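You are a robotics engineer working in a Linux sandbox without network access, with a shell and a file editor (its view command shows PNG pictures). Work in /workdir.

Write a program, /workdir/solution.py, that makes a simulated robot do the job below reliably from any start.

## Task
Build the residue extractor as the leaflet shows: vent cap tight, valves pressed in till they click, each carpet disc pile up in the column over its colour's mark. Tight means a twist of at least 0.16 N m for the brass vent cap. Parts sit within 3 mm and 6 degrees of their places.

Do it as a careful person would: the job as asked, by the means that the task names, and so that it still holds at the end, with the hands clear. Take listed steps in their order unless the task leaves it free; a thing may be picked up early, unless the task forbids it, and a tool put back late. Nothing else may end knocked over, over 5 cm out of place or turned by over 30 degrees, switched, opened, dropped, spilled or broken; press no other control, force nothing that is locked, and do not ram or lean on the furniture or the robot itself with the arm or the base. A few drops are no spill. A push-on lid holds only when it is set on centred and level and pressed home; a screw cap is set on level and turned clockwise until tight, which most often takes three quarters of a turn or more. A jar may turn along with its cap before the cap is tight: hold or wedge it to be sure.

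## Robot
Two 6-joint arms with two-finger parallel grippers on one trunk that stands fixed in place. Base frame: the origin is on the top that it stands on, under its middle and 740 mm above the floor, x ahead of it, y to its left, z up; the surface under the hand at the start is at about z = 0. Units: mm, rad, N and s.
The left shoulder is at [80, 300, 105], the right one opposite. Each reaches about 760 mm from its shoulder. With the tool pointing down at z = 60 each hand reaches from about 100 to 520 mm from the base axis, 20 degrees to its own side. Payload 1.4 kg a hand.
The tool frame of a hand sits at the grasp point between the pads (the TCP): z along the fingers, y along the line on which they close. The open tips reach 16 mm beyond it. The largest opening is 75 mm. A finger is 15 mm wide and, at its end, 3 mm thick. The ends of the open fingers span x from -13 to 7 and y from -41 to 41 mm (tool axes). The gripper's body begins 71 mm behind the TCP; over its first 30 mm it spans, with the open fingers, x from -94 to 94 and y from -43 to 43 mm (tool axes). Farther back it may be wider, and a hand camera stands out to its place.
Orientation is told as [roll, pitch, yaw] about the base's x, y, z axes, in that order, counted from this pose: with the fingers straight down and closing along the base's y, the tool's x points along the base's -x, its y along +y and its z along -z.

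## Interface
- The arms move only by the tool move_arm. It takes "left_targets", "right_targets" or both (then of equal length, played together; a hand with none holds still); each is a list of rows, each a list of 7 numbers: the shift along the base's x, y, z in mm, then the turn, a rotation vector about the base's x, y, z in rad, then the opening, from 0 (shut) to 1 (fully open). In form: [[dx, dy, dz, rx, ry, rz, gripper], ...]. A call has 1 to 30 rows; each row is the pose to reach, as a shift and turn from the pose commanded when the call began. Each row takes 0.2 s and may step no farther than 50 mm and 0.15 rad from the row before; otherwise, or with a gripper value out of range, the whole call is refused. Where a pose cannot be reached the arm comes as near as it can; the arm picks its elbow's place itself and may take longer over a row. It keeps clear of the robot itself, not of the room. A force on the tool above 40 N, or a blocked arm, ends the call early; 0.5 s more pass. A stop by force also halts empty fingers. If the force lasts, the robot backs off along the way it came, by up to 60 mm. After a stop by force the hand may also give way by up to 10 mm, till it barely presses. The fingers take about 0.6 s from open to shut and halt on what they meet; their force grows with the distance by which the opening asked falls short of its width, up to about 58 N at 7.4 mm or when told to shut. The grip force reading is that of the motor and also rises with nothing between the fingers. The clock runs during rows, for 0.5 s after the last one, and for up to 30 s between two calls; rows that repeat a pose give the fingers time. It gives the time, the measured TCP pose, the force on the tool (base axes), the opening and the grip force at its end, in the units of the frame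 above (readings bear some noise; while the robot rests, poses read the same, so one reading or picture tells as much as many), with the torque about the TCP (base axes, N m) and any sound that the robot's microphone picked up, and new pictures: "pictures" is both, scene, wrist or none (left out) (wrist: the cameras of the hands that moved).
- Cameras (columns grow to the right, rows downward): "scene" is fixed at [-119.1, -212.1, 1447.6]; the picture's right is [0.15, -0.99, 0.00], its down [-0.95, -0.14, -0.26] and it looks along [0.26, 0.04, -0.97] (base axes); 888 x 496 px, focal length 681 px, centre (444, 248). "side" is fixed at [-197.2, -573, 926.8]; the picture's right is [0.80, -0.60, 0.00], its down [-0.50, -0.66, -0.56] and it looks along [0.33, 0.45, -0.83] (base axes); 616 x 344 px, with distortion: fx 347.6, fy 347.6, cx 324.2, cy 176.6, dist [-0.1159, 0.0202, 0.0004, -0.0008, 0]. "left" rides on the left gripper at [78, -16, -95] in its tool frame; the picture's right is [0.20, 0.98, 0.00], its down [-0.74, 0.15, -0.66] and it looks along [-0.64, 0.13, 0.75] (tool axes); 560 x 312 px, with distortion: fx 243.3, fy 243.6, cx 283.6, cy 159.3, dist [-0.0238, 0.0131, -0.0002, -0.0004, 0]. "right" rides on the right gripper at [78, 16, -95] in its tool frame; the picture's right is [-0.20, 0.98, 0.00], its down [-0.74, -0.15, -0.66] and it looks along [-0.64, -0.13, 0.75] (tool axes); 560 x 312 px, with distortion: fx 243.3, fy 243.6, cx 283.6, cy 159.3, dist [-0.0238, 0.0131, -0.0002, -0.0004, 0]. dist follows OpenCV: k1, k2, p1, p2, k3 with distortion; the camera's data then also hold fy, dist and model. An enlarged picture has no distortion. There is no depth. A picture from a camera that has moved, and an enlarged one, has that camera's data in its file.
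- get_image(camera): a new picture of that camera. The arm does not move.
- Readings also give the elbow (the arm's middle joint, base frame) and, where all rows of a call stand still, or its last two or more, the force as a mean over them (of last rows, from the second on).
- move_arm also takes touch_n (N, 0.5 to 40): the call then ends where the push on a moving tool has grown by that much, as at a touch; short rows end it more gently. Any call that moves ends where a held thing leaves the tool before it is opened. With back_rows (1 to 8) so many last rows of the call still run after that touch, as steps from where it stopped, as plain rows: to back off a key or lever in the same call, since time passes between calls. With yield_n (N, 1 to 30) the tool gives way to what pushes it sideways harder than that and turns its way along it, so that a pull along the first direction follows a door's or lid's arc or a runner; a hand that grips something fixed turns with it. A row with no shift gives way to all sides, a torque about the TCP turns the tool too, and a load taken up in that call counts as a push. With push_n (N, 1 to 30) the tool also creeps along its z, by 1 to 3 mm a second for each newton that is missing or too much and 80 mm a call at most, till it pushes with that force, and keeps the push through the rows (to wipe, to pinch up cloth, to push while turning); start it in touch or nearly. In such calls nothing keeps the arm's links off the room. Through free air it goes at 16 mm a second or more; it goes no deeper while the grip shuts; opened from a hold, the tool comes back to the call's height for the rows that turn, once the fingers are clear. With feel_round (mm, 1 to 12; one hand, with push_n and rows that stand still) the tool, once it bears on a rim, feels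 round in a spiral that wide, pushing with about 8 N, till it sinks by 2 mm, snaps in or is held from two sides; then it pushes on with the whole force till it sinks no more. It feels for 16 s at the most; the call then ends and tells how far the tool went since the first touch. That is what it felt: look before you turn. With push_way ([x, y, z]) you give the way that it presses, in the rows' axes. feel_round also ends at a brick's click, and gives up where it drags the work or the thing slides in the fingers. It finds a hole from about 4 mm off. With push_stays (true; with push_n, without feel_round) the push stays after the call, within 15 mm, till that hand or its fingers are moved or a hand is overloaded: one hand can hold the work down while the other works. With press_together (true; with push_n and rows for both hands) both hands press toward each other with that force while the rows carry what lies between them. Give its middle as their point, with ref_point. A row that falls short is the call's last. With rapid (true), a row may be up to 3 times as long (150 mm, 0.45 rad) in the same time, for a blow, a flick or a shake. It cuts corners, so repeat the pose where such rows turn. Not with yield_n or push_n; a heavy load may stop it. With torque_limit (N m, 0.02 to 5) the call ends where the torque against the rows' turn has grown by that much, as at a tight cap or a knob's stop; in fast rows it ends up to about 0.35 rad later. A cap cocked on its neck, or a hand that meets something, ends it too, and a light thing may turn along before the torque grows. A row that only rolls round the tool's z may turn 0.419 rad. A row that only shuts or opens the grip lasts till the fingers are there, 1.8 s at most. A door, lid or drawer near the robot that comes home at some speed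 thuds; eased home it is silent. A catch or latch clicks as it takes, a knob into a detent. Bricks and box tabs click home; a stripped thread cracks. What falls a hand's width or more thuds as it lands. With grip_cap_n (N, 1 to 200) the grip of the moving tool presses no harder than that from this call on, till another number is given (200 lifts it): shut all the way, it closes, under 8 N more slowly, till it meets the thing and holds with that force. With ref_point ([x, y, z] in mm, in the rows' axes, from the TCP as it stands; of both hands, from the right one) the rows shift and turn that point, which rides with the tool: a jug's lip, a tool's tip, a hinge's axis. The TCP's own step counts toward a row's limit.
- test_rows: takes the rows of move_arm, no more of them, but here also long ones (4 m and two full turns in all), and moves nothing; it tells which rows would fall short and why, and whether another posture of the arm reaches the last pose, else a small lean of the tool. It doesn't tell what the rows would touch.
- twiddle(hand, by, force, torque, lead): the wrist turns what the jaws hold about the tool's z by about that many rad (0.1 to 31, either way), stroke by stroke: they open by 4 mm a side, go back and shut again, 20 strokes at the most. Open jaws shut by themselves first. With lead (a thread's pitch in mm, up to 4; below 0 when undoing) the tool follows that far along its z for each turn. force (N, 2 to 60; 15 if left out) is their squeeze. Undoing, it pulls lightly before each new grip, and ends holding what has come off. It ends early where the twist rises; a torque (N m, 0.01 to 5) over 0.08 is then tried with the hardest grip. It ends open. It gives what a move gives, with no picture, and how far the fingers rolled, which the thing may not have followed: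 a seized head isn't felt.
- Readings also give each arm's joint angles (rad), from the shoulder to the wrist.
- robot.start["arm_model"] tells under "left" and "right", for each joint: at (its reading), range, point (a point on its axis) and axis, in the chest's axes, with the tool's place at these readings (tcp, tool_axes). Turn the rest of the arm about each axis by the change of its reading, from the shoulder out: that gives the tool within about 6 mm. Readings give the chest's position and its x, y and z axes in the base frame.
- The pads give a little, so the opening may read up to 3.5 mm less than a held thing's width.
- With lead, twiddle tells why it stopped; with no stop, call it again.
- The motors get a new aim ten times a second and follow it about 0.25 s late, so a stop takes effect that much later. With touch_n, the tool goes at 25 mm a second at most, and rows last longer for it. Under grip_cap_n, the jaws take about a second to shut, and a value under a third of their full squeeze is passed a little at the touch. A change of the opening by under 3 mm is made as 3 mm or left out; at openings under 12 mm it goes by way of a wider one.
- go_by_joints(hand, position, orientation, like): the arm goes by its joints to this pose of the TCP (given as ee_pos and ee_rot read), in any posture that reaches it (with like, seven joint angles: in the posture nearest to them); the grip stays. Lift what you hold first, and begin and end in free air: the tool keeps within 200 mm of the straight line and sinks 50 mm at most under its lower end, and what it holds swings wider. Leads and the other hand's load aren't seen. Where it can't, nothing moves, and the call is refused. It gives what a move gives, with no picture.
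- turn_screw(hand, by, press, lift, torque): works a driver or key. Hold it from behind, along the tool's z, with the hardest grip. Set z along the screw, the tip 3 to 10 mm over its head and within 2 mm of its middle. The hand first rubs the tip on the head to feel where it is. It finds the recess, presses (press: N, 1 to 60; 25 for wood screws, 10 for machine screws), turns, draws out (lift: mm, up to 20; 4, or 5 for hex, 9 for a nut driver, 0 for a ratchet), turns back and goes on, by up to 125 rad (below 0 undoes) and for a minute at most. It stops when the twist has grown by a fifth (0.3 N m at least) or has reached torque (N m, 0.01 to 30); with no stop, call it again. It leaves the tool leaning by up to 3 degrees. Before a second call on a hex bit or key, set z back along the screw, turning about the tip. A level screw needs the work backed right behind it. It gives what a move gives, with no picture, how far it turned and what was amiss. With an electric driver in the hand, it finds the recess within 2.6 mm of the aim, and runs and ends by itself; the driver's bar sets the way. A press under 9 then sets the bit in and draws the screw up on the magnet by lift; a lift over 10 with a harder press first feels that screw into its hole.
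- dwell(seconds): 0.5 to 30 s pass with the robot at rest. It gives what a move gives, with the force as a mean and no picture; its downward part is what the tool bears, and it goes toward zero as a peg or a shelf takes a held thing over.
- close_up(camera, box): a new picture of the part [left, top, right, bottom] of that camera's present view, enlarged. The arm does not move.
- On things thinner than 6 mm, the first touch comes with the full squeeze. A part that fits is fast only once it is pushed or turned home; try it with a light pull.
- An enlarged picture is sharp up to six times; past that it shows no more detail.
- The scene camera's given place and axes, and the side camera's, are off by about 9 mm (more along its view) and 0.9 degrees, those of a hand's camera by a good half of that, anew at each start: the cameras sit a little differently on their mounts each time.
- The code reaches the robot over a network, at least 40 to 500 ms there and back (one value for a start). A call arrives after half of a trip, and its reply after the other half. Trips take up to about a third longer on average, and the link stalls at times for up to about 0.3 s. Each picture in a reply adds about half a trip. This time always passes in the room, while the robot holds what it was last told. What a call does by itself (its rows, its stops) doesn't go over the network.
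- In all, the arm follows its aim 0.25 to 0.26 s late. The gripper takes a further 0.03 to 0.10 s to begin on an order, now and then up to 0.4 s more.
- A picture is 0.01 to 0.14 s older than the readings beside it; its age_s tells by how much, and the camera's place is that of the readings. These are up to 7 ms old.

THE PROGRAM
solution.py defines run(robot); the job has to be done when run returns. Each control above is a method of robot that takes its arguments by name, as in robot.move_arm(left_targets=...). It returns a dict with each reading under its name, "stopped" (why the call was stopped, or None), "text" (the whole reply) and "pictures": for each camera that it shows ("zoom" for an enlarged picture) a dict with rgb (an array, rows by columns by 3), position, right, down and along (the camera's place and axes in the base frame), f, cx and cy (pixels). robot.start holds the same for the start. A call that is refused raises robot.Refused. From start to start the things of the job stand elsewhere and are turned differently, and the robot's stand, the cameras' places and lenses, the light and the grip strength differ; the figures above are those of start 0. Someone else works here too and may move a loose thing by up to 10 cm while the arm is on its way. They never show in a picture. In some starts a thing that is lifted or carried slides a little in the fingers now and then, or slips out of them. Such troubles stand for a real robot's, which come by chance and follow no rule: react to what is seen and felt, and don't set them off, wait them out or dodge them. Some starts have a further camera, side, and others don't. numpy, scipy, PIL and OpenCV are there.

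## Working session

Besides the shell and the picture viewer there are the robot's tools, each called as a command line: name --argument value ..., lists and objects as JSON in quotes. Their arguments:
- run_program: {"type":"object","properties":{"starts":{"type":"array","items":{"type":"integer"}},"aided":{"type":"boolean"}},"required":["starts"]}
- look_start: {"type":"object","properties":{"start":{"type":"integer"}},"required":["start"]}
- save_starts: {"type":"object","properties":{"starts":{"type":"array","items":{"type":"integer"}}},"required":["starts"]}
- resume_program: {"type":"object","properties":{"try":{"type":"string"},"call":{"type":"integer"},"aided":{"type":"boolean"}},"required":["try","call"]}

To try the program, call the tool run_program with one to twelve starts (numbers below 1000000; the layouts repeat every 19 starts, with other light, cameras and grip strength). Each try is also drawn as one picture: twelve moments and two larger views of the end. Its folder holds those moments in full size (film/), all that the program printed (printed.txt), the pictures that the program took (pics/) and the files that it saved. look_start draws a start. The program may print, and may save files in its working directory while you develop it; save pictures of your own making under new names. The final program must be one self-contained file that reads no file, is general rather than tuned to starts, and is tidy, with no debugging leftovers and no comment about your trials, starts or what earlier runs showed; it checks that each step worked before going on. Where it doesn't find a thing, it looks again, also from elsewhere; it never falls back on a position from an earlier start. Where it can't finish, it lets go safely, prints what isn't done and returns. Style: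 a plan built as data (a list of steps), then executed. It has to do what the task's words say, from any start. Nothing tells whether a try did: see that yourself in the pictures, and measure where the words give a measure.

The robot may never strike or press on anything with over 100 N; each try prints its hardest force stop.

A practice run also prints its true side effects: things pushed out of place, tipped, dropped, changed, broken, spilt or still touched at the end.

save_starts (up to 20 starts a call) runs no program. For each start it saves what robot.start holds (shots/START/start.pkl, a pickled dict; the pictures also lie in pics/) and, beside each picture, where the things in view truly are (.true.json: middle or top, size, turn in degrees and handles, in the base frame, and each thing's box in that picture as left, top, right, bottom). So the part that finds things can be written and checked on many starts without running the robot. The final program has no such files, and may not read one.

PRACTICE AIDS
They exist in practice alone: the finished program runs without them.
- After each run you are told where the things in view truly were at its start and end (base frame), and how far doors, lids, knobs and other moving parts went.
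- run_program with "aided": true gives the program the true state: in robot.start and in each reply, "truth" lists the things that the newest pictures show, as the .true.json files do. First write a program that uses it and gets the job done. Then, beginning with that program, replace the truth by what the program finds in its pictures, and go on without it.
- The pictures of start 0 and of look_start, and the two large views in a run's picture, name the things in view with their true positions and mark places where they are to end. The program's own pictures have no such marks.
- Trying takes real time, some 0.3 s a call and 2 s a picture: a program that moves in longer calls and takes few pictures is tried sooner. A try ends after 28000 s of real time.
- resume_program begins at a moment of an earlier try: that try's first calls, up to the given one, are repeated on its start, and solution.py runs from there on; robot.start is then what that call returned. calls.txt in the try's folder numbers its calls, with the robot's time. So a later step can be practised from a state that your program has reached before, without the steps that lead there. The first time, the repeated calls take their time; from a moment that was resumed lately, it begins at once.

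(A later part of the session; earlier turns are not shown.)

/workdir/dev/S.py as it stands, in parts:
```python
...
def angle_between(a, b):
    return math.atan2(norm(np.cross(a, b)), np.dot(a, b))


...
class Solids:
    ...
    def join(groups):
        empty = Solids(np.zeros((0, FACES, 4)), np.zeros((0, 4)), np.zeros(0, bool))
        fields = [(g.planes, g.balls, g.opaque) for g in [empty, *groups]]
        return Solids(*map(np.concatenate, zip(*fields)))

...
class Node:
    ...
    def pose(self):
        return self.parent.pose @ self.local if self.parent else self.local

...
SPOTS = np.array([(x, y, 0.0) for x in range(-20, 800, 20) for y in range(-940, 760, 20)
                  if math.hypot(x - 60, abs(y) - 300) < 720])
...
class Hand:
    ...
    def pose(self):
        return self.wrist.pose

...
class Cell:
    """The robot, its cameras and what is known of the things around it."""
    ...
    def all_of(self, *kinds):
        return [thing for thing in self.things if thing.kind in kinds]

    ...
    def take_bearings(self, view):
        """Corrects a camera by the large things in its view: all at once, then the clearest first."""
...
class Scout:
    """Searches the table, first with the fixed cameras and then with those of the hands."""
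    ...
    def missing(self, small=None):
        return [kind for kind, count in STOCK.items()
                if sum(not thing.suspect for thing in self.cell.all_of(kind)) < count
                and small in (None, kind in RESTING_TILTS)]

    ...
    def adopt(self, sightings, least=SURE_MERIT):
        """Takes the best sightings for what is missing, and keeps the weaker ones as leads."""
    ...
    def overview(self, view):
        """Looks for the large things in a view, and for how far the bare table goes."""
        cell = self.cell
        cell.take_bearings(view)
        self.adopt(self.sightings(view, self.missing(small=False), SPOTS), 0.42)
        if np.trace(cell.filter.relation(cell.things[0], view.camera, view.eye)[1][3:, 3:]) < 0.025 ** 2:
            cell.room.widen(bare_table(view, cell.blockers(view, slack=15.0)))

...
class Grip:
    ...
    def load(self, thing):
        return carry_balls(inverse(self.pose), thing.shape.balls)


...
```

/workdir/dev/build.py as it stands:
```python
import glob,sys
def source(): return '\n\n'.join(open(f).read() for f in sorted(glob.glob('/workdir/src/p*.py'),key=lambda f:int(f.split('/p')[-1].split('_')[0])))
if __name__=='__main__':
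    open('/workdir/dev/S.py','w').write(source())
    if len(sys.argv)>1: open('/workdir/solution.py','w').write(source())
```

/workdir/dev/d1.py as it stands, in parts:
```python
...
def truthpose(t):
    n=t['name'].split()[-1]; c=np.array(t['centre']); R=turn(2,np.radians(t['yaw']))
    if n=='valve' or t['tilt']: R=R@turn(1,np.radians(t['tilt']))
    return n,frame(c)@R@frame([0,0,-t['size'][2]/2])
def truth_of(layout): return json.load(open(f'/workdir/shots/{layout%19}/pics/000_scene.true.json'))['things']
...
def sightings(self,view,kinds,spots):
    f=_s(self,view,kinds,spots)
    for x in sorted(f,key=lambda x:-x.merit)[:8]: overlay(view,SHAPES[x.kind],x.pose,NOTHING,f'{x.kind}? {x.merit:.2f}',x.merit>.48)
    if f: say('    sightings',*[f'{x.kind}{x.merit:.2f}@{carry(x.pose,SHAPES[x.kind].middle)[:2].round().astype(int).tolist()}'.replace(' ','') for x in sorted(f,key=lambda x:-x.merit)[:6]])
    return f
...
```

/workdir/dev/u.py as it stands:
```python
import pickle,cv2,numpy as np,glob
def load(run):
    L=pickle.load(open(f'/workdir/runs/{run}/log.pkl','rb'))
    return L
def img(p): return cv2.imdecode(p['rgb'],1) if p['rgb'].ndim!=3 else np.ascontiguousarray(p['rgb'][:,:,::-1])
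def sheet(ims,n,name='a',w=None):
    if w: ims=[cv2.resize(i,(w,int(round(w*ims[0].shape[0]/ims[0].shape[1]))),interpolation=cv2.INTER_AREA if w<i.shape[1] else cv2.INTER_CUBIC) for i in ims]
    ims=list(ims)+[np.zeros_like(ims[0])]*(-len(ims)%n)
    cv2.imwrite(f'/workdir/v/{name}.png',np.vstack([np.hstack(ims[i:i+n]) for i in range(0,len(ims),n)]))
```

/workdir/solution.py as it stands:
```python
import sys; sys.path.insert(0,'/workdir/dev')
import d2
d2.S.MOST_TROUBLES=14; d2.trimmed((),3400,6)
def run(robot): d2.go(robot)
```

```bash
cd /workdir; cat src/p12*; cat src/p13*
```

```text
# ------------------------------------------------------------ handling the parts

SQUEEZES = {"rack": 45, "lid": 50, "valve": 55, "disc": 10}
SLIDE = [2.0, 0.1, 2.0, 0.005, 0.06, 0.005]


class Porter:
    """Picks parts up and sets them down, and gets the hands out of trouble."""

    def __init__(self, scout):
        self.scout, self.cell, self.source = scout, scout.cell, None

    def look(self, names, things, points, margin=12.0):
        """Fits things in enlarged pictures of some points, and returns those that were seen."""
        views = [self.cell.zoom(name, points, margin) for name in names]
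        return {thing for view in views for thing in things if self.cell.observe(view, thing)}

    def reach(self, hand, thing, grip, stance):
        """Brings the open fingers down around a part, and returns its pose as the grip takes it."""
        cell, grip = self.cell, replace(grip, pose=inverse(stance.part) @ stance.tool)
        cell.park(cell.other(hand))
        cell.travel(hand, solve_joints(hand.side, stance.above), stance.opening)
        if thing.parent:
            cell.take_bearings(cell.picture(hand.name))
            self.look([hand.name], [thing.parent, thing], thing.points, 25)
        else:
            self.scout.recheck(hand, thing)
        part = turned_like(thing.kind, thing.pose, stance.part)
        change = twist_between(stance.part, part, thing.centre)
        stance = replace(stance, tool=part @ grip.pose)
        if thing not in cell.things or norm(change[:3]) > 20 or norm(change[3:]) > 0.3:
            raise Trouble(f"the {thing.kind} is no longer where it was")
        over_table = lowest_point(carry_balls(stance.tool, finger_balls(round(stance.opening))))
        if crowding(Space(cell, hand, [thing]), stance, 0.0) == math.inf or over_table < -0.5:
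            raise Trouble(f"there is no room for the fingers at the {thing.kind}")
        hand.glide(hand.line(stance.above, shifted(stance.tool, UP * np.clip(7 - over_table, 0, 4))))
        return self.centre_on(hand, thing, grip, part)

    def centre_on(self, hand, thing, grip, part):
        """Steers the fingers, which are around a part already, to their exact place on it."""
        def miss():
            place = hand.pose[:3, 3]
            return place, twist_between(hand.pose, turned_like(thing.kind, thing.pose, part) @ grip.pose, place)

        for _ in range(3):
            points = thing.points if thing.small else carry(hand.pose, [(0, 45, 25), (0, -45, 25), (0, 0, -10)])
            if thing not in self.look([hand.name], [thing], points):
                self.look([hand.name], [thing], points, 40)
            shift = miss()[1][:3]
            if norm(shift) > 20 or abs(shift @ hand.pose[:3, 1]) > (hand.opening - grip.width) / 2 + 3:
                raise Trouble(f"the fingers have missed the {thing.kind}")
            if hand.steer(miss, np.diag([1.2, 1.2, 1.0, 25, 25, 25])) and norm(shift) < 7:
                break
        return turned_like(thing.kind, thing.pose, part)

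    def pinch(self, hand, thing, grip, squeeze):
        hand.set_fingers(0, squeeze)
        if not -5 < hand.opening - grip.width < 3:
            raise Trouble(f"the fingers did not close on the {thing.kind} as they should")

    def pick(self, trip):
        hand, thing, grip = trip.hand, trip.thing, trip.grip
        part = self.reach(hand, thing, grip, trip.take)
        self.pinch(hand, thing, grip, SQUEEZES.get(thing.kind, 20))
        local, self.source = inverse(hand.pose) @ part, None if thing.parent else part
        hold, across = carry(local, grip.point), local[:3, :3] @ grip.pose[:3, 1]
        centring = np.r_[0, -hold[1], 0, rotation_vector(swing(across, [0, 1, 0]))]
        thing.put(hand.pose @ nudged(local, centring, hold), IN_FINGERS, hand.wrist)
        hand.load, hand.load_width = thing, grip.width
        hand.glide(hand.line(shifted(hand.pose, UP * trip.take.rise)), hold=1)

    def bring(self, hand, stance):
        """Carries the load to above a stance, and allows for its having slid on the way."""
        self.cell.travel(hand, solve_joints(hand.side, stance.above))
        if hand.opening < hand.load_width - 6:
            raise Trouble(f"the {hand.load.kind} has slipped out of the fingers")
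        self.cell.filter.loosen(hand.load.slot, SLIDE)

    def move_load(self, hand, goal, **options):
        """Moves the load in a straight line to a pose."""
        tool = turned_like(hand.load.kind, goal, hand.load.pose) @ inverse(hand.load.local)
        hand.glide(hand.line(tool, step=6.0), **options)

    def let_go(self, hand, stance):
        hand.set_fingers(stance.opening)
        hand.load, hand.load_width = None, 0.0

    def withdraw(self, hand, rise):
        hand.glide(hand.line(shifted(hand.pose, UP * rise)), hold=2)

    def set_down(self, hand, stance):
        cell, thing = self.cell, hand.load
        self.bring(hand, stance)
        cell.take_bearings(cell.picture(hand.name))
        self.look([hand.name], [thing], thing.points)
        self.move_load(hand, shifted(stance.part, -UP), free=False)
        self.let_go(hand, stance)
        thing.put(*settled(thing))
        self.withdraw(hand, stance.rise)
        self.scout.confirm(hand.name, thing, SURE_MERIT)

    def set_aside(self, hand):
        """Puts the load back or on a free place, held as it is; failing that, lets go just over one."""
        cell, thing = self.cell, hand.load
        cell.park(cell.other(hand))
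        grip, space = Grip(inverse(thing.local), hand.load_width), Space(cell, hand)
        places = [(poses, prices) for _, poses, prices in shelves(cell, thing.kind)]
        if self.source is not None:
            places.append((equivalents(thing.kind, self.source), 0.3))
        depth = max(FINGER_TIP, (hand.load_balls[:, 2] + hand.load_balls[:, 3]).max())
        hanging = [turn(2, yaw) @ frame(UP * depth, FINGERS_DOWN) @ thing.local for yaw in np.arange(0, 6.2, 0.524)]
        anyhow = [(shifted(np.array(hanging), spot), 0.0) for spot in free_spots(cell, thing.kind)]
        for options, height in ((places, 0), (places, 8), (places, 20), (anyhow, 3), (anyhow, 30)):
            berths = [Berth(space, [grip], shifted(poses, UP * height), prices, gaps=(6.0, 3.0))
                      for poses, prices in options]
            stances = [berth.stance(0) for berth in sorted(berths, key=lambda berth: berth.costs[0])[:20]]
            for stance in sorted((each for each in stances if each.cost < math.inf), key=lambda each: each.cost)[:6]:
                stance = stance.raised(space, hand.load_balls)
                if space.route(hand.joints, solve_joints(hand.side, stance.above), grip.width, hand.load_balls):
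                    with hand.trying(stance.tool):
                        return self.set_down(hand, stance)
        raise Trouble(f"there is no place to put the {thing.kind} down")

    def back_off(self, hand):
        """Raises a hand till it and its load are clear of everything."""
        rise = Space(self.cell, hand).headroom(hand.pose, hand.opening, hand.load_balls)
        if rise:
            hand.glide(hand.line(shifted(hand.pose, UP * rise)), free=False)

    def write_off(self, hand):
        """Notes that the load is gone, most likely to somewhere under the hand."""
        thing, hand.load, hand.load_width = hand.load, None, 0.0
        thing.put(*settled(thing))
        self.scout.forget(thing)
        self.scout.doubt(thing.centre, 80)

    def recover(self, failures=0):
        """Leaves both hands empty and parked. The more often that has failed, the less choosy it is."""
        for hand in self.cell.hands:
            hand.take_aim()
            hand.wrist.loosen()
            if hand.pose[2, 3] < PARTS_HEIGHT:
                self.scout.doubt(hand.pose[:3, 3], 40)
            if hand.load:
                hand.set_fingers(0 if failures < 4 else hand.load_width + 12)
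            if hand.load and (hand.grip or hand.opening < max(hand.load_width - 6, 2)):
                self.write_off(hand)
            if not hand.load and hand.grip == 0:
                hand.set_fingers(hand.opening + 12)
            if failures == 2:
                hand.glide(spaced(hand.joints, hand.joints - np.eye(6)[1] * 0.15, 0.03), free=False)
            self.back_off(hand)
        for hand in self.cell.hands:
            if hand.load:
                self.set_aside(hand)
        for hand in self.cell.hands * 2:
            with suppress(Trouble):
                self.cell.park(hand)


def settled(thing):
    """The pose in which a part would come to rest on the table under it, and its sigmas."""
    pose, place = thing.pose, thing.centre * [1, 1, 0]
    tilt = min(RESTING_TILTS.get(thing.kind, (0,)),
               key=lambda tilt: abs(tilt - math.degrees(angle_between(pose[:3, 2], UP))))
    x, y, _ = pose[:3, 2 if tilt % 180 else 0]
    return shifted(resting(thing.kind, tilt, math.atan2(y, x)), place), ON_TABLE
# ---------------------------------------------------------------- assembling

HOVER, NEAR = 14.0, 3.0
USUAL_PUSH, HARDEST_PUSH = 22.0, 32.0
CAP_TWIST, CAP_SQUEEZE, MOST_STROKES = 0.26, 38, 20
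MOST_LEAN = {"rack": 0.035, "lid": 0.035, "valve": 0.2, "disc": 0.2}


@dataclass(frozen=True)
class Seat:
    """Where a part goes: in at a point of the part in another seat, or of the base.

    The fingers let go at one depth under that point, and the part sits within a range of depths.
    """
    kind: str
    on: "Seat"
    entry: tuple
    let_go: float
    depths: tuple
    snaps: bool = False
    pile: str = None

    def rests_on(self, other):
        return self == other or bool(self.on) and self.on.rests_on(other)


class Fitter:
    """Puts the parts into their seats and fastens them."""

    def __init__(self, scout):
        self.scout, self.cell, self.porter = scout, scout.cell, Porter(scout)
        self.filled, self.fastened, self.strays, self.doubted = {}, set(), {}, None

    def supports(self, seat):
        """The things under a seat, from the base upward."""
        return self.supports(seat.on) + [self.filled[seat.on]] if seat.on else self.cell.all_of("base")

    def entry(self, seat, depth=0.0):
        return self.supports(seat)[-1].pose @ frame(np.subtract(seat.entry, UP * depth))

    def placing(self, seat, thing):
        """How far a part is off the middle of its seat's mouth, how much it leans, and how deep it is in."""
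        local = inverse(turned_like(seat.kind, self.entry(seat), thing.pose)) @ thing.pose
        at_mouth = carry(local, UP * np.clip(-local[2, 3], 0, 12))
        return norm(at_mouth[:2]), norm(rotation_vector(local[:3, :3])), -local[2, 3]

    def sits(self, seat, thing, depths):
        aside, lean, depth = self.placing(seat, thing)
        return aside < 2.5 and lean < MOST_LEAN.get(thing.kind, 0.1) and depths[0] < depth < depths[1]

    def vacate(self, seat):
        for other in [other for other in self.filled if other.rests_on(seat)]:
            thing = self.filled.pop(other)
            self.fastened.discard(other)
            if other != seat:
                self.lose(other, thing)

    def candidates(self, seat):
        """The parts that could go into a seat; one that sits badly in it comes first."""
        things = self.cell.all_of(seat.kind)
        if seat.pile:
            names = name_piles([thing.pile for thing in things])
            things = [thing for thing, name in zip(things, names) if name == seat.pile]
        things = [thing for thing in things if thing not in self.filled.values()]
        return [thing for thing in things if thing.parent] or things

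    def audit(self):
        """Looks, from the top down, whether the parts under a doubted seat still sit."""
        while self.doubted in self.filled and not self.verify(self.doubted, self.filled[self.doubted]):
            self.vacate(self.doubted)
            self.doubted = self.doubted.on
        self.doubted = None

    def recall(self, seat):
        """Supposes a part to be in its seat after all, if it was lost sight of there and is not on the table."""
        thing = self.strays.pop(seat, None)
        if thing in self.scout.lost:
            self.scout.lost.remove(thing)
            self.cell.things.append(thing)
            self.suppose(seat, thing, np.mean(seat.depths))

    def suppose(self, seat, thing, depth, play=math.inf):
        sigmas = [0.5, 0.5, 3, 0.04, 0.04, 0.01] if thing.small else [1, 1, 3, 0.015, 0.015, 0.01]
        thing.put(self.entry(seat, depth), np.minimum(sigmas, play), self.supports(seat)[-1])

    def lose(self, seat, thing):
        if thing in self.cell.things:
            self.scout.forget(thing)
            self.strays[seat] = thing

    def install(self, seat):
        """Makes one trip toward getting a part into a seat."""
        self.recall(seat)
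        if not self.candidates(seat):
            self.scout.complete()
        things = self.candidates(seat)
        if not things:
            raise Trouble(f"no {seat.kind} was found")
        if things[0].parent and self.verify(seat, things[0]):
            self.filled[seat] = things[0]
        if seat in self.filled or things[0] not in self.cell.things:
            return
        relay = Relay(self.cell, things, partial(self.berth_at, seat))
        trip = relay.first_trip() or self.clearing_trip(things)
        with trip.hand.trying(trip.take.tool):
            self.porter.pick(trip)
        with trip.hand.trying(trip.put.tool):
            if trip.final:
                self.insert(trip.hand, seat, trip.put)
            else:
                self.porter.set_down(trip.hand, trip.put)

    def berth_at(self, seat, space, grips):
        """The ways to hold a part in its seat. The best have the wrist over it and its foot in sight."""
        poses = equivalents(seat.kind, self.entry(seat, seat.let_go))
        in_tank = max(0.0, carry(self.supports(seat)[0].pose, UP * TANK_RIM)[2] - self.entry(seat)[2, 3])
        prices = [[(3.0 if seat.snaps else 0.6) * max(0.0, (grip.lever / 240) ** 2 - 0.35)
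                   + 3.0 * (seat.snaps and grip.lean > 1.6) + 0.5 * max(0.0, 4.5 - grip.tips)]
                  for grip in grips]
        return Berth(space, grips, poses, prices, seat.let_go + HOVER + in_tank, (5.0, 2.5), USUAL_PUSH * seat.snaps)

    def clearing_trip(self, things):
        """A trip that takes a neighbour away from parts that cannot be got at."""
        def gap(other):
            return min(other.solids.clearance(carry_balls(thing.pose, thing.shape.balls), 90)
                       for thing in things if thing is not other)

        others = [other for other in self.cell.all_of(*HOLDS) if not other.parent and [other] != things]
        for other in sorted(others, key=gap)[:4]:
            trip = gap(other) < 90 and Relay(self.cell, [other], away=[thing.centre for thing in things]).first_trip()
            if trip:
                return trip
        for thing in things:
            self.scout.doubt(thing.centre, 40)
        raise Trouble(f"no way was found to bring a {things[0].kind} to its place")

    def watchers(self, hand, seat, stance, sights):
        """Brings the free hand's camera to look at a seat from the side, if it can from a new one;
        names the cameras to use."""
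        cell, helper, entry = self.cell, self.cell.other(hand), self.entry(seat)
        own = unit(hand.camera.pose[:3, 3] - entry[:3, 3])
        rim = hand.load.shape.balls[hand.load.shape.balls[:, 2] < 10, :3]
        targets = carry(entry, rim[::1 + len(rim) // 16] + UP * NEAR)
        tool = turned_like(seat.kind, self.entry(seat, -NEAR), hand.load.pose) @ inverse(hand.load.local)

        def preference(joints, ways):
            return 4 * (ways @ own) ** 2 + sum(5 * (ways @ sight) ** 4 for sight in sights)

        postures = [solve_joints(hand.side, tool), hand.joints, solve_joints(hand.side, stance.tool)]
        postures = [joints for joints in postures if np.isfinite(joints).all()]
        names = [hand.name, helper.name] if cell.face(helper, targets, preference, postures) else [hand.name, *cell.fixed]
        sights.append(unit(cell.lenses[names[1]].eye - entry[:3, 3]))
        for name in names:
            cell.take_bearings(cell.picture(name))
        return names

    def look_at(self, names, seat, thing, margin=12.0):
        """Fits a part and what it goes into in enlarged pictures, and returns what was seen."""
        points = np.vstack([thing.points, carry(self.entry(seat), [(16, 16, 0), (-16, -16, 0), (0, 0, -14)])])
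        supports = self.supports(seat)
        return self.porter.look(names, [*supports[-2 if supports[-1].small else -1:], thing], points, margin)

    def look_afresh(self, hand, names, seat, thing, slide):
        """Looks at a part after it has touched its seat, which may have bent the arm and shifted it."""
        self.cell.filter.loosen(thing.slot, np.multiply(SLIDE, slide))
        hand.wrist.loosen()
        self.look_at(names, seat, thing, 16)
        return self.placing(seat, thing)

    def insert(self, hand, seat, stance):
        """Carries the load to its seat, steers it in under two cameras' eyes, and lets go."""
        cell, porter, thing, support = self.cell, self.porter, hand.load, self.supports(seat)[-1]
        porter.bring(hand, stance)
        cell.filter.loosen(support.slot, np.multiply(support.sigmas, 0.3 if support.parent else 0))
        sights = []
        names = self.watchers(hand, seat, stance, sights)
        self.check_load(hand, names, seat, stance)
        if self.placing(seat, thing)[2] < -2 * HOVER:
            porter.move_load(hand, self.entry(seat, -HOVER))
        for guess in (0, 0, 1.3, -1.3, 2.5, -2.5):
            if self.line_up(hand, names, seat, guess) and self.enter(hand, names, seat):
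                break
            hand.take_aim()
            rise = 2 * NEAR + max(0.0, self.placing(seat, thing)[2])
            porter.move_load(hand, shifted(thing.pose, UP * rise), free=False)
            self.look_afresh(hand, names, seat, thing, 1.0)
            names = self.watchers(hand, seat, stance, sights)
            self.look_at(names, seat, thing)
        else:
            raise Trouble(f"the {seat.kind} would not go in")
        if seat.let_go > 5 and not seat.snaps:
            porter.move_load(hand, self.entry(seat, seat.let_go), free=False)
        porter.let_go(hand, stance)
        self.leave(hand, names, seat, thing, stance)

    def leave(self, hand, names, seat, thing, stance):
        """Draws the open hand off a part in its seat and, unless it has clicked, looks whether it sits."""
        clicked = seat in self.fastened
        if clicked:
            self.suppose(seat, thing, seat.let_go, 0.5)
            self.filled[seat] = thing
        else:
            self.suppose(seat, thing, np.mean(seat.depths))
            self.filled.pop(seat, None)
        self.porter.withdraw(hand, max(stance.rise, 25))
        if not clicked and not self.verify(seat, thing, names):
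            raise Trouble(f"the {seat.kind} does not sit right")
        self.filled[seat] = thing

    def check_load(self, hand, names, seat, stance):
        """Checks that the right part is in the hand, held so that it can go in, and its seat is there."""
        thing, support = hand.load, self.supports(seat)[-1]
        seen = self.look_at(names, seat, thing, 25)
        if not {support, thing} <= seen:
            for each in self.cell.hands:
                each.wrist.loosen()
            self.cell.filter.loosen(thing.slot, np.multiply(SLIDE, 2))
            seen |= self.look_at(names, seat, thing, 50)
        if support not in seen:
            self.doubted = seat.on
            raise Trouble(f"the {support.kind} was not seen under the {seat.kind}")
        if thing not in seen:
            raise Trouble(f"the {seat.kind} has shifted in the fingers")
        if seat.pile:
            self.scout.note_pile(self.cell.zoom(hand.name, thing.points, 40), thing)
            if thing not in self.candidates(seat):
                raise Trouble(f"the disc in the hand is not the {seat.pile} one")
        goal = turned_like(seat.kind, self.entry(seat, seat.let_go), thing.pose)
        space = Space(self.cell, hand, postures=[self.cell.parking(self.cell.other(hand))])
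        if crowding(space, replace(stance, tool=goal @ inverse(thing.local), rise=seat.let_go + NEAR), -0.5) == math.inf:
            raise Trouble(f"the {seat.kind} has slid too far in the fingers")

    def shoulder_swing(self, hand):
        """The twist of the load's foot for each mm that the shoulder alone raises it."""
        twist = joint_twists(hand.side, hand.joints, hand.load.pose[:3, 3])[:, 1]
        return twist / twist[2], 1 / twist[2]

    def line_up(self, hand, names, seat, guess):
        """Steers the load to just over its seat, from where the shoulder alone can lower it in, and tells
        whether it got there. The guess (mm) shifts that place in the direction that is least well seen."""
        thing, swing_up, stuck = hand.load, self.shoulder_swing(hand)[0], 0
        spread = self.cell.filter.relation(thing, self.supports(seat)[-1], thing.pose[:3, 3])[1][:2, :2]
        vague = np.linalg.eigh(spread)[1][:, 1]
        offset = swing_up * NEAR + np.r_[vague * math.copysign(1, vague @ [1, 0.3]) * guess, np.zeros(4)]

        def miss():
            entry, foot = turned_like(seat.kind, self.entry(seat), thing.pose), thing.pose[:3, 3]
            return foot, twist_between(thing.pose, nudged(entry, offset, entry[:3, 3]), foot)

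        tolerances = (0.35, 0.35, 1.3, 0.03, 0.03, 0.1) if thing.small else (0.35, 0.35, 1.3, 0.01, 0.01, 0.004)
        scales = (np.eye(6) - np.outer(swing_up - np.eye(6)[2], np.eye(6)[2])) / np.c_[tolerances].T
        for _ in range(6):
            stuck += not hand.steer(miss, scales)
            self.look_at(names, seat, thing)
            if stuck == 3 or np.abs(scales @ miss()[1]).max() < 1.4:
                break
        return np.abs(scales @ miss()[1]).max() < 5

    def enter(self, hand, names, seat):
        """Lowers the load into the mouth of its seat, pushes it on if it has to snap in, and tells whether it is in."""
        thing = hand.load
        tips = Grip(inverse(thing.local), hand.load_width).tips
        drop = np.clip(tips, 2.0, min(seat.let_go + 1, 5.0)) - self.placing(seat, thing)[2]
        hand.dip(-max(drop, 1.0) * self.shoulder_swing(hand)[1])
        aside, lean, depth = self.look_afresh(hand, names, seat, thing, 0.5)
        if seat.snaps and depth > 0.3 and aside < 2.5 and lean < 0.15:
            if self.bear_down(hand, thing):
                self.fastened.add(seat)
                return True
            aside, lean, depth = self.look_afresh(hand, names, seat, thing, 1.0)
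        return (depth > np.clip(tips - 2.5, 0.6, 2.0) and aside < min(3.5, 0.7 + 0.8 * depth)
                and lean < 1.2 * MOST_LEAN.get(thing.kind, 0.1))

    def bear_down(self, hand, thing):
        """Pushes a gripped part straight down with growing force, and tells whether it clicked.
        The push ends early if the part goes down too easily or off to the side."""
        cell, start, shift, force = self.cell, hand.pose, np.zeros(3), 0.0
        foot, cell.sounds = carry(inverse(start), thing.pose[:3, 3]), ""
        give = joint_twists(hand.side, hand.joints, start[:3, 3])[:3] @ hand.bias(hand.joints, UP, foot)
        with suppress(Trouble):
            while force < HARDEST_PUSH and shift[2] > -8 - 0.8 * force and norm(shift[:2]) < 10:
                clicked, force = cell.heard_click(), force + min(3.0, 20 / norm(give))
                goal = solve_joints(hand.side, shifted(start, UP * (shift[2] - 1)))
                hand.glide([goal], hold=2, free=False, force=-UP * force, point=foot, relax=False)
                shift = carry(hand.pose, foot) - carry(start, foot)
                if clicked:
                    break
        hand.take_aim()
        return cell.heard_click()

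    def press_home(self, seat):
        """Takes a fresh grip on a valve that stands in its port, and pushes till it clicks."""
        cell, porter, thing, grips = self.cell, self.porter, self.filled[seat], grips_of(seat.kind)
        options = []
        for hand in cell.hands:
            berth = self.berth_at(seat, Space(cell, hand, [thing], postures=[cell.parking(cell.other(hand))]), grips)
            options += [(berth.stance(index).cost + grips[index].cost, hand, grips[index], berth.stance(index))
                        for index in np.argsort(berth.costs)[:12]]
        cost, hand, grip, stance = min(options, key=lambda option: option[0])
        if cost == math.inf:
            raise Trouble(f"no hand can press the {seat.kind}")
        with hand.trying(stance.tool):
            porter.reach(hand, thing, grip, stance)
            porter.pinch(hand, thing, grip, SQUEEZES[seat.kind])
            if self.bear_down(hand, thing):
                self.fastened.add(seat)
            hand.set_fingers(stance.opening)
            self.leave(hand, [hand.name], seat, thing, stance)
            if self.placing(seat, thing)[2] < seat.let_go - 0.6:
                raise Trouble(f"the {seat.kind} has not clicked")
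        self.fastened.add(seat)

    def verify(self, seat, thing, names=(), depths=None):
        """Looks, if need be from other sides, whether a part sits in its seat.
        One that has sat there and cannot come out is trusted if it does not show."""
        cell, seen = self.cell, False
        firm = seat in self.filled and (not thing.small or seat.snaps and seat in self.fastened)
        for attempt in range(3 if names else 2):
            if attempt or not names:
                hand = self.scout.visit(thing.centre, thing.sights[-3:])
                names = [hand.name] if hand else cell.fixed
                cell.filter.loosen(thing.slot, [0.5, 0.5, 2, 0.02, 0.02, 0.005])
            if thing in self.look_at(names, seat, thing, 20):
                seen = True
                if self.sits(seat, thing, depths or seat.depths):
                    return True
        if not seen and not firm:
            self.lose(seat, thing)
        return firm and not seen

    def best_stroke(self, cap):
        """The hand, grip and turns of the cap (clockwise) for the longest stroke with little lean."""
        cell, best = self.cell, (-math.inf, None, None, None)
        angles = np.arange(0, -4 * np.pi, -np.pi / 24)
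        spins = np.array([turn(2, angle) for angle in angles])
        for grip, hand in itertools.product(sorted(grips_of("cap"), key=lambda grip: grip.lean), cell.hands):
            penalty = 2 * grip.lean + grip.cost
            if grip.lean > 1 or 3.3 - penalty < best[0]:
                continue
            space = Space(cell, hand, [cap], postures=[cell.parking(cell.other(hand))])
            tools = frame(cap.pose[:3, 3]) @ spins @ grip.pose
            joints, above = (solve_joints(hand.side, shifted(tools, UP * height)) for height in (0, 25))
            good = (joint_room(joints) > 0.2) & (joint_room(above) > 0.05)
            good[good] = [space.clearance(each, grip.width + 14) > 3 for each in joints[good]]
            for first in np.flatnonzero(good[:48]):
                count = min(26, int(np.argmin(np.r_[good[first:], False])))
                score = count * np.pi / 24 - penalty - posture_cost(hand, joints[first:first + count]).mean()
                if count > 4 and score > best[0]:
                    best = (score, hand, grip, spins[first:first + count])
        if not best[1]:
            raise Trouble("no hand can turn the cap")
        return best[1:]

    def screw_tight(self, seat):
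        """Turns the cap stroke by stroke, till two strokes in a row end at the wanted twist."""
        cell, porter, cap = self.cell, self.porter, self.filled[seat]
        hand, grip, spins = self.best_stroke(cap)
        start = frame(cap.pose[:3, 3]) @ spins[0]
        stance = Stance(0.0, start @ grip.pose, start, 25.0, grip.width + 14)
        porter.reach(hand, cap, grip, stance)
        stops = []
        while stops[-2:] != [True, True]:
            if len(stops) * len(spins) > 26 * MOST_STROKES:
                raise Trouble("the cap does not get tight")
            porter.pinch(hand, cap, grip, CAP_SQUEEZE)
            path = solve_joints(hand.side, frame(cap.pose[:3, 3]) @ spins @ grip.pose)
            stops.append(self.stroke(hand, path))
            hand.set_fingers(stance.opening)
            cell.filter.loosen(cap.slot, [0.1, 0.1, 1.0, 0.01, 0.01, 0])
            hand.glide(path[np.argmin(norm(path - hand.joints, axis=1))::-1])
            self.look_at([hand.name], seat, cap, 25)
            porter.centre_on(hand, cap, grip, start)
        porter.withdraw(hand, stance.rise)
        if not self.verify(seat, cap, [hand.name], (9.3, 13)):
            if cap not in cell.things or not self.sits(seat, cap, seat.depths):
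                self.vacate(seat)
            raise Trouble("the cap is not screwed down")
        self.fastened.add(seat)

    @staticmethod
    def stroke(hand, path):
        """One clockwise stroke under a light push; tells whether the twist has ended it."""
        try:
            hand.glide(path[1:], hold=2, free=False, force=-3 * UP, torque_limit=CAP_TWIST)
        except Trouble as trouble:
            if "torque grew" not in str(trouble):
                raise
            hand.take_aim()
            return True
        return False
```

```bash
cd /workdir/dev; python build.py; cat > t130.py <<'EOF'
from d1 import *
import d1,sys
from multiprocessing import Pool
S.say=lambda *a:None; d1.say=lambda *a:None
class R:
    Refused=Exception
def job(l):
    r=R(); r.start=pickle.load(open(f'/workdir/shots/{l}/start.pkl','rb'))
    c=Cell(r); s=Scout(c); t0=time.process_time()
    for name in c.fixed: s.overview(c.lenses[name])
    out=[]
    for tt in truth_of(l):
        k,p=truthpose(tt)
        if k not in('base','rack','lid','leaflet') and 'extractor' not in tt['name']: continue
        k='base' if k not in('rack','lid','leaflet') else k
        t=c.all_of(k)
        if not t: out.append(f'{k}:none'); continue
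        e=t[0].centre-tt['centre']; a=np.degrees(math.atan2(*(p[:3,:3].T@t[0].pose[:3,0])[1::-1]))
        out.append(f'{k}:{e[:2].round()} {a:.0f}')
    return f'{l} {c.fixed} {time.process_time()-t0:.0f}s '+' '.join(out)
if __name__=='__main__':
    for r in Pool(2).imap(job,range(19)): print(r,flush=True)
EOF
time python t130.py
```

```text
0 ['scene', 'side'] 18s rack:[ 0. -0.] 179 lid:none
1 ['scene', 'side'] 20s rack:[1. 2.] 180 lid:[3. 1.] 0
2 ['scene', 'side'] 23s rack:[1. 0.] 2 lid:[ 0. -1.] -180
3 ['scene', 'side'] 21s rack:[-0. -0.] 179 lid:none
4 ['scene', 'side'] 18s rack:[1. 0.] 1 lid:[ 3. -1.] -180
5 ['scene', 'side'] 15s rack:[-2.  1.] -180 lid:[-0.  3.] 179
6 ['scene', 'side'] 20s rack:[-1. -0.] -179 lid:[ 1. -0.] -179
7 ['scene', 'side'] 32s rack:none lid:[ 1. -2.] -179
8 ['scene', 'side'] 22s rack:[ 4. -0.] -180 lid:[ 4. -3.] -178
9 ['scene', 'side'] 22s rack:[ 0. -1.] -180 lid:[ 0. -2.] 179
10 ['scene', 'side'] 18s rack:[3. 0.] 179 lid:[ 2. -2.] -179
11 ['scene', 'side'] 17s rack:[ 1. -0.] -179 lid:[ 2. -1.] -179
12 ['scene', 'side'] 15s rack:[ 0. -0.] -179 lid:[ 1. -1.] -179
13 ['scene', 'side'] 16s rack:[1. 0.] -179 lid:[ 3. -0.] 180
14 ['scene', 'side'] 16s rack:[-1.  3.] -180 lid:[3. 3.] -179
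15 ['scene', 'side'] 19s rack:[-1.  1.] -179 lid:[-0.  0.] 179
16 ['scene', 'side'] 19s rack:[-0.  1.] 179 lid:[1. 1.] 179
17 ['scene', 'side'] 21s rack:[ 1. -0.] 0 lid:[3. 0.] -179
18 ['scene', 'side'] 15s rack:[0. 1.] 179 lid:[1. 2.] -180
real	3m12.753s
user	6m5.499s
sys	0m5.635s
```

```bash
cd /workdir/dev; ls ../runs | tr '\n' ' '; python - <<'EOF'
import json
print([t['name'] for t in json.load(open('/workdir/shots/0/pics/000_scene.true.json'))['things']])
EOF
cat > t131.py <<'EOF'
from d1 import *
import d1,sys
from multiprocessing import Pool
S.say=lambda *a:None; d1.say=lambda *a:None
class R:
    Refused=Exception
def old(l):
    for d in sorted(glob.glob('/workdir/runs/0[123]*'))[::-1]:
        if int(d.split('start')[1].split('_')[0])%19==l and glob.glob(d+'/cp/*.pkl'):
            try: return pickle.load(open(sorted(glob.glob(d+'/cp/*.pkl'))[0],'rb')).scout.cell.all_of('base')[0].pose
            except Exception as e: pass
        if int(d.split('start')[1].split('_')[0])%19==l and os.path.exists(d+'/scout.pkl'):
            try: return pickle.load(open(d+'/scout.pkl','rb')).cell.all_of('base')[0].pose
            except Exception as e: pass
def job(l):
    r=R(); r.start=pickle.load(open(f'/workdir/shots/{l}/start.pkl','rb'))
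    c=Cell(r); s=Scout(c); t0=time.process_time(); out=[]
    for name in c.fixed:
        v=c.lenses[name]; c.take_bearings(v)
        f=s.sightings(v,[k for k in s.missing(small=False) if k=='base'],SPOTS); out.append(' '.join(f'{x.merit:.2f}' for x in sorted(f,key=lambda x:-x.merit)[:4])); s.adopt(f,0.42)
    b=c.all_of('base'); o=old(l)
    if b and o is not None:
        out.append(f'{(b[0].pose-o)[:2,3].round()} {np.degrees(angle_between(b[0].pose[:3,0],o[:3,0])):.0f}')
    else: out.append(f'{len(b)} {o is not None}')
    return f'{l} '+' | '.join(out)
if __name__=='__main__':
    for r in Pool(2).imap(job,range(19)): print(r,flush=True)
EOF
time python t131.py
```

```text
002_start0 003_start0 003_start19 003_start38 004_start0 005_start0 006_start0 007_start0 007_start19 008_start0 008_start19 009_start0 010_start0 011_start0 011_start19 011_start38 011_start57 012_start0 012_start19 012_start38 012_start57 013_start0 013_start19 013_start38 013_start57 013_start76 013_start95 014_start76 015_start1 015_start10 015_start2 015_start3 015_start4 015_start5 015_start6 015_start7 015_start8 015_start9 016_start114 016_start116 016_start118 016_start121 016_start124 016_start131 017_start190 017_start191 017_start192 017_start193 017_start194 017_start197 017_start199 017_start200 017_start201 017_start204 017_start207 017_start208 018_start211 018_start213 018_start214 018_start216 018_start219 018_start220 018_start221 018_start222 018_start224 018_start225 018_start226 018_start227 019_start214 019_start221 019_start222 020_start0 021_start0 021_start1 021_start2 021_start3 021_start4 021_start5 022_start0 022_start1 022_start10 022_start2 022_start3 022_start4 022_start8 022_start9 023_start214 023_start222 023_start224 023_start225 024_start228 024_start229 024_start231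 024_start232 024_start234 024_start235 024_start236 024_start237 024_start238 024_start239 024_start242 024_start245 025_start0 026_start247 026_start248 026_start249 026_start250 026_start252 026_start253 026_start254 026_start255 027_start248 028_start248 029_start275 029_start277 030_start266 030_start269 030_start270 030_start273 030_start276 030_start278 030_start279 030_start280 030_start281 030_start282 030_start283 030_start284 031_start0 031_start1 031_start2 031_start3 031_start4 031_start5 031_start6 031_start7 ['orange vial rack', 'white extractor lid', 'collecting vial', 'filter column', 'blue carpet disc', 'collecting vial', 'filter column', 'yellow carpet disc', 'collecting vial', 'filter column', 'red carpet disc', 'collecting vial', 'filter column', 'green carpet disc', 'teal flow valve', 'teal flow valve']
0 0.65 0.38 0.33 |  | [3. 1.] 0
1 0.78 0.46 0.35 |  | [ 1. -3.] 1
2  | 0.55 0.54 0.34 0.33 | [20.  6.] 0
3 0.77 0.76 0.41 |  | [3. 6.] 1
4 0.67 |  | [7. 4.] 0
5 0.80 0.76 0.69 0.44 |  | [-1.  1.] 0
6 0.71 |  | [-4.  4.] 1
7 0.51 |  | [ 2. -3.] 1
8 0.75 0.41 0.34 |  | [ 7. -5.] 1
9 0.74 |  | [ 0. -4.] 1
10  |  | 0 True
11 0.61 |  | [9. 6.] 1
12 0.72 0.48 0.34 |  | [-1. -1.] 0
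13 0.67 0.45 0.37 |  | [2. 2.] 0
14 0.55 0.47 0.37 |  | [-5.  4.] 1
15 0.68 |  | [-2.  2.] 0
16 0.66 0.34 |  | [-5. -3.] 0
17  |  | 0 True
18 0.61 0.39 0.36 |  | [1. 3.] 1
real	0m39.865s
user	1m13.574s
sys	0m1.902s
```

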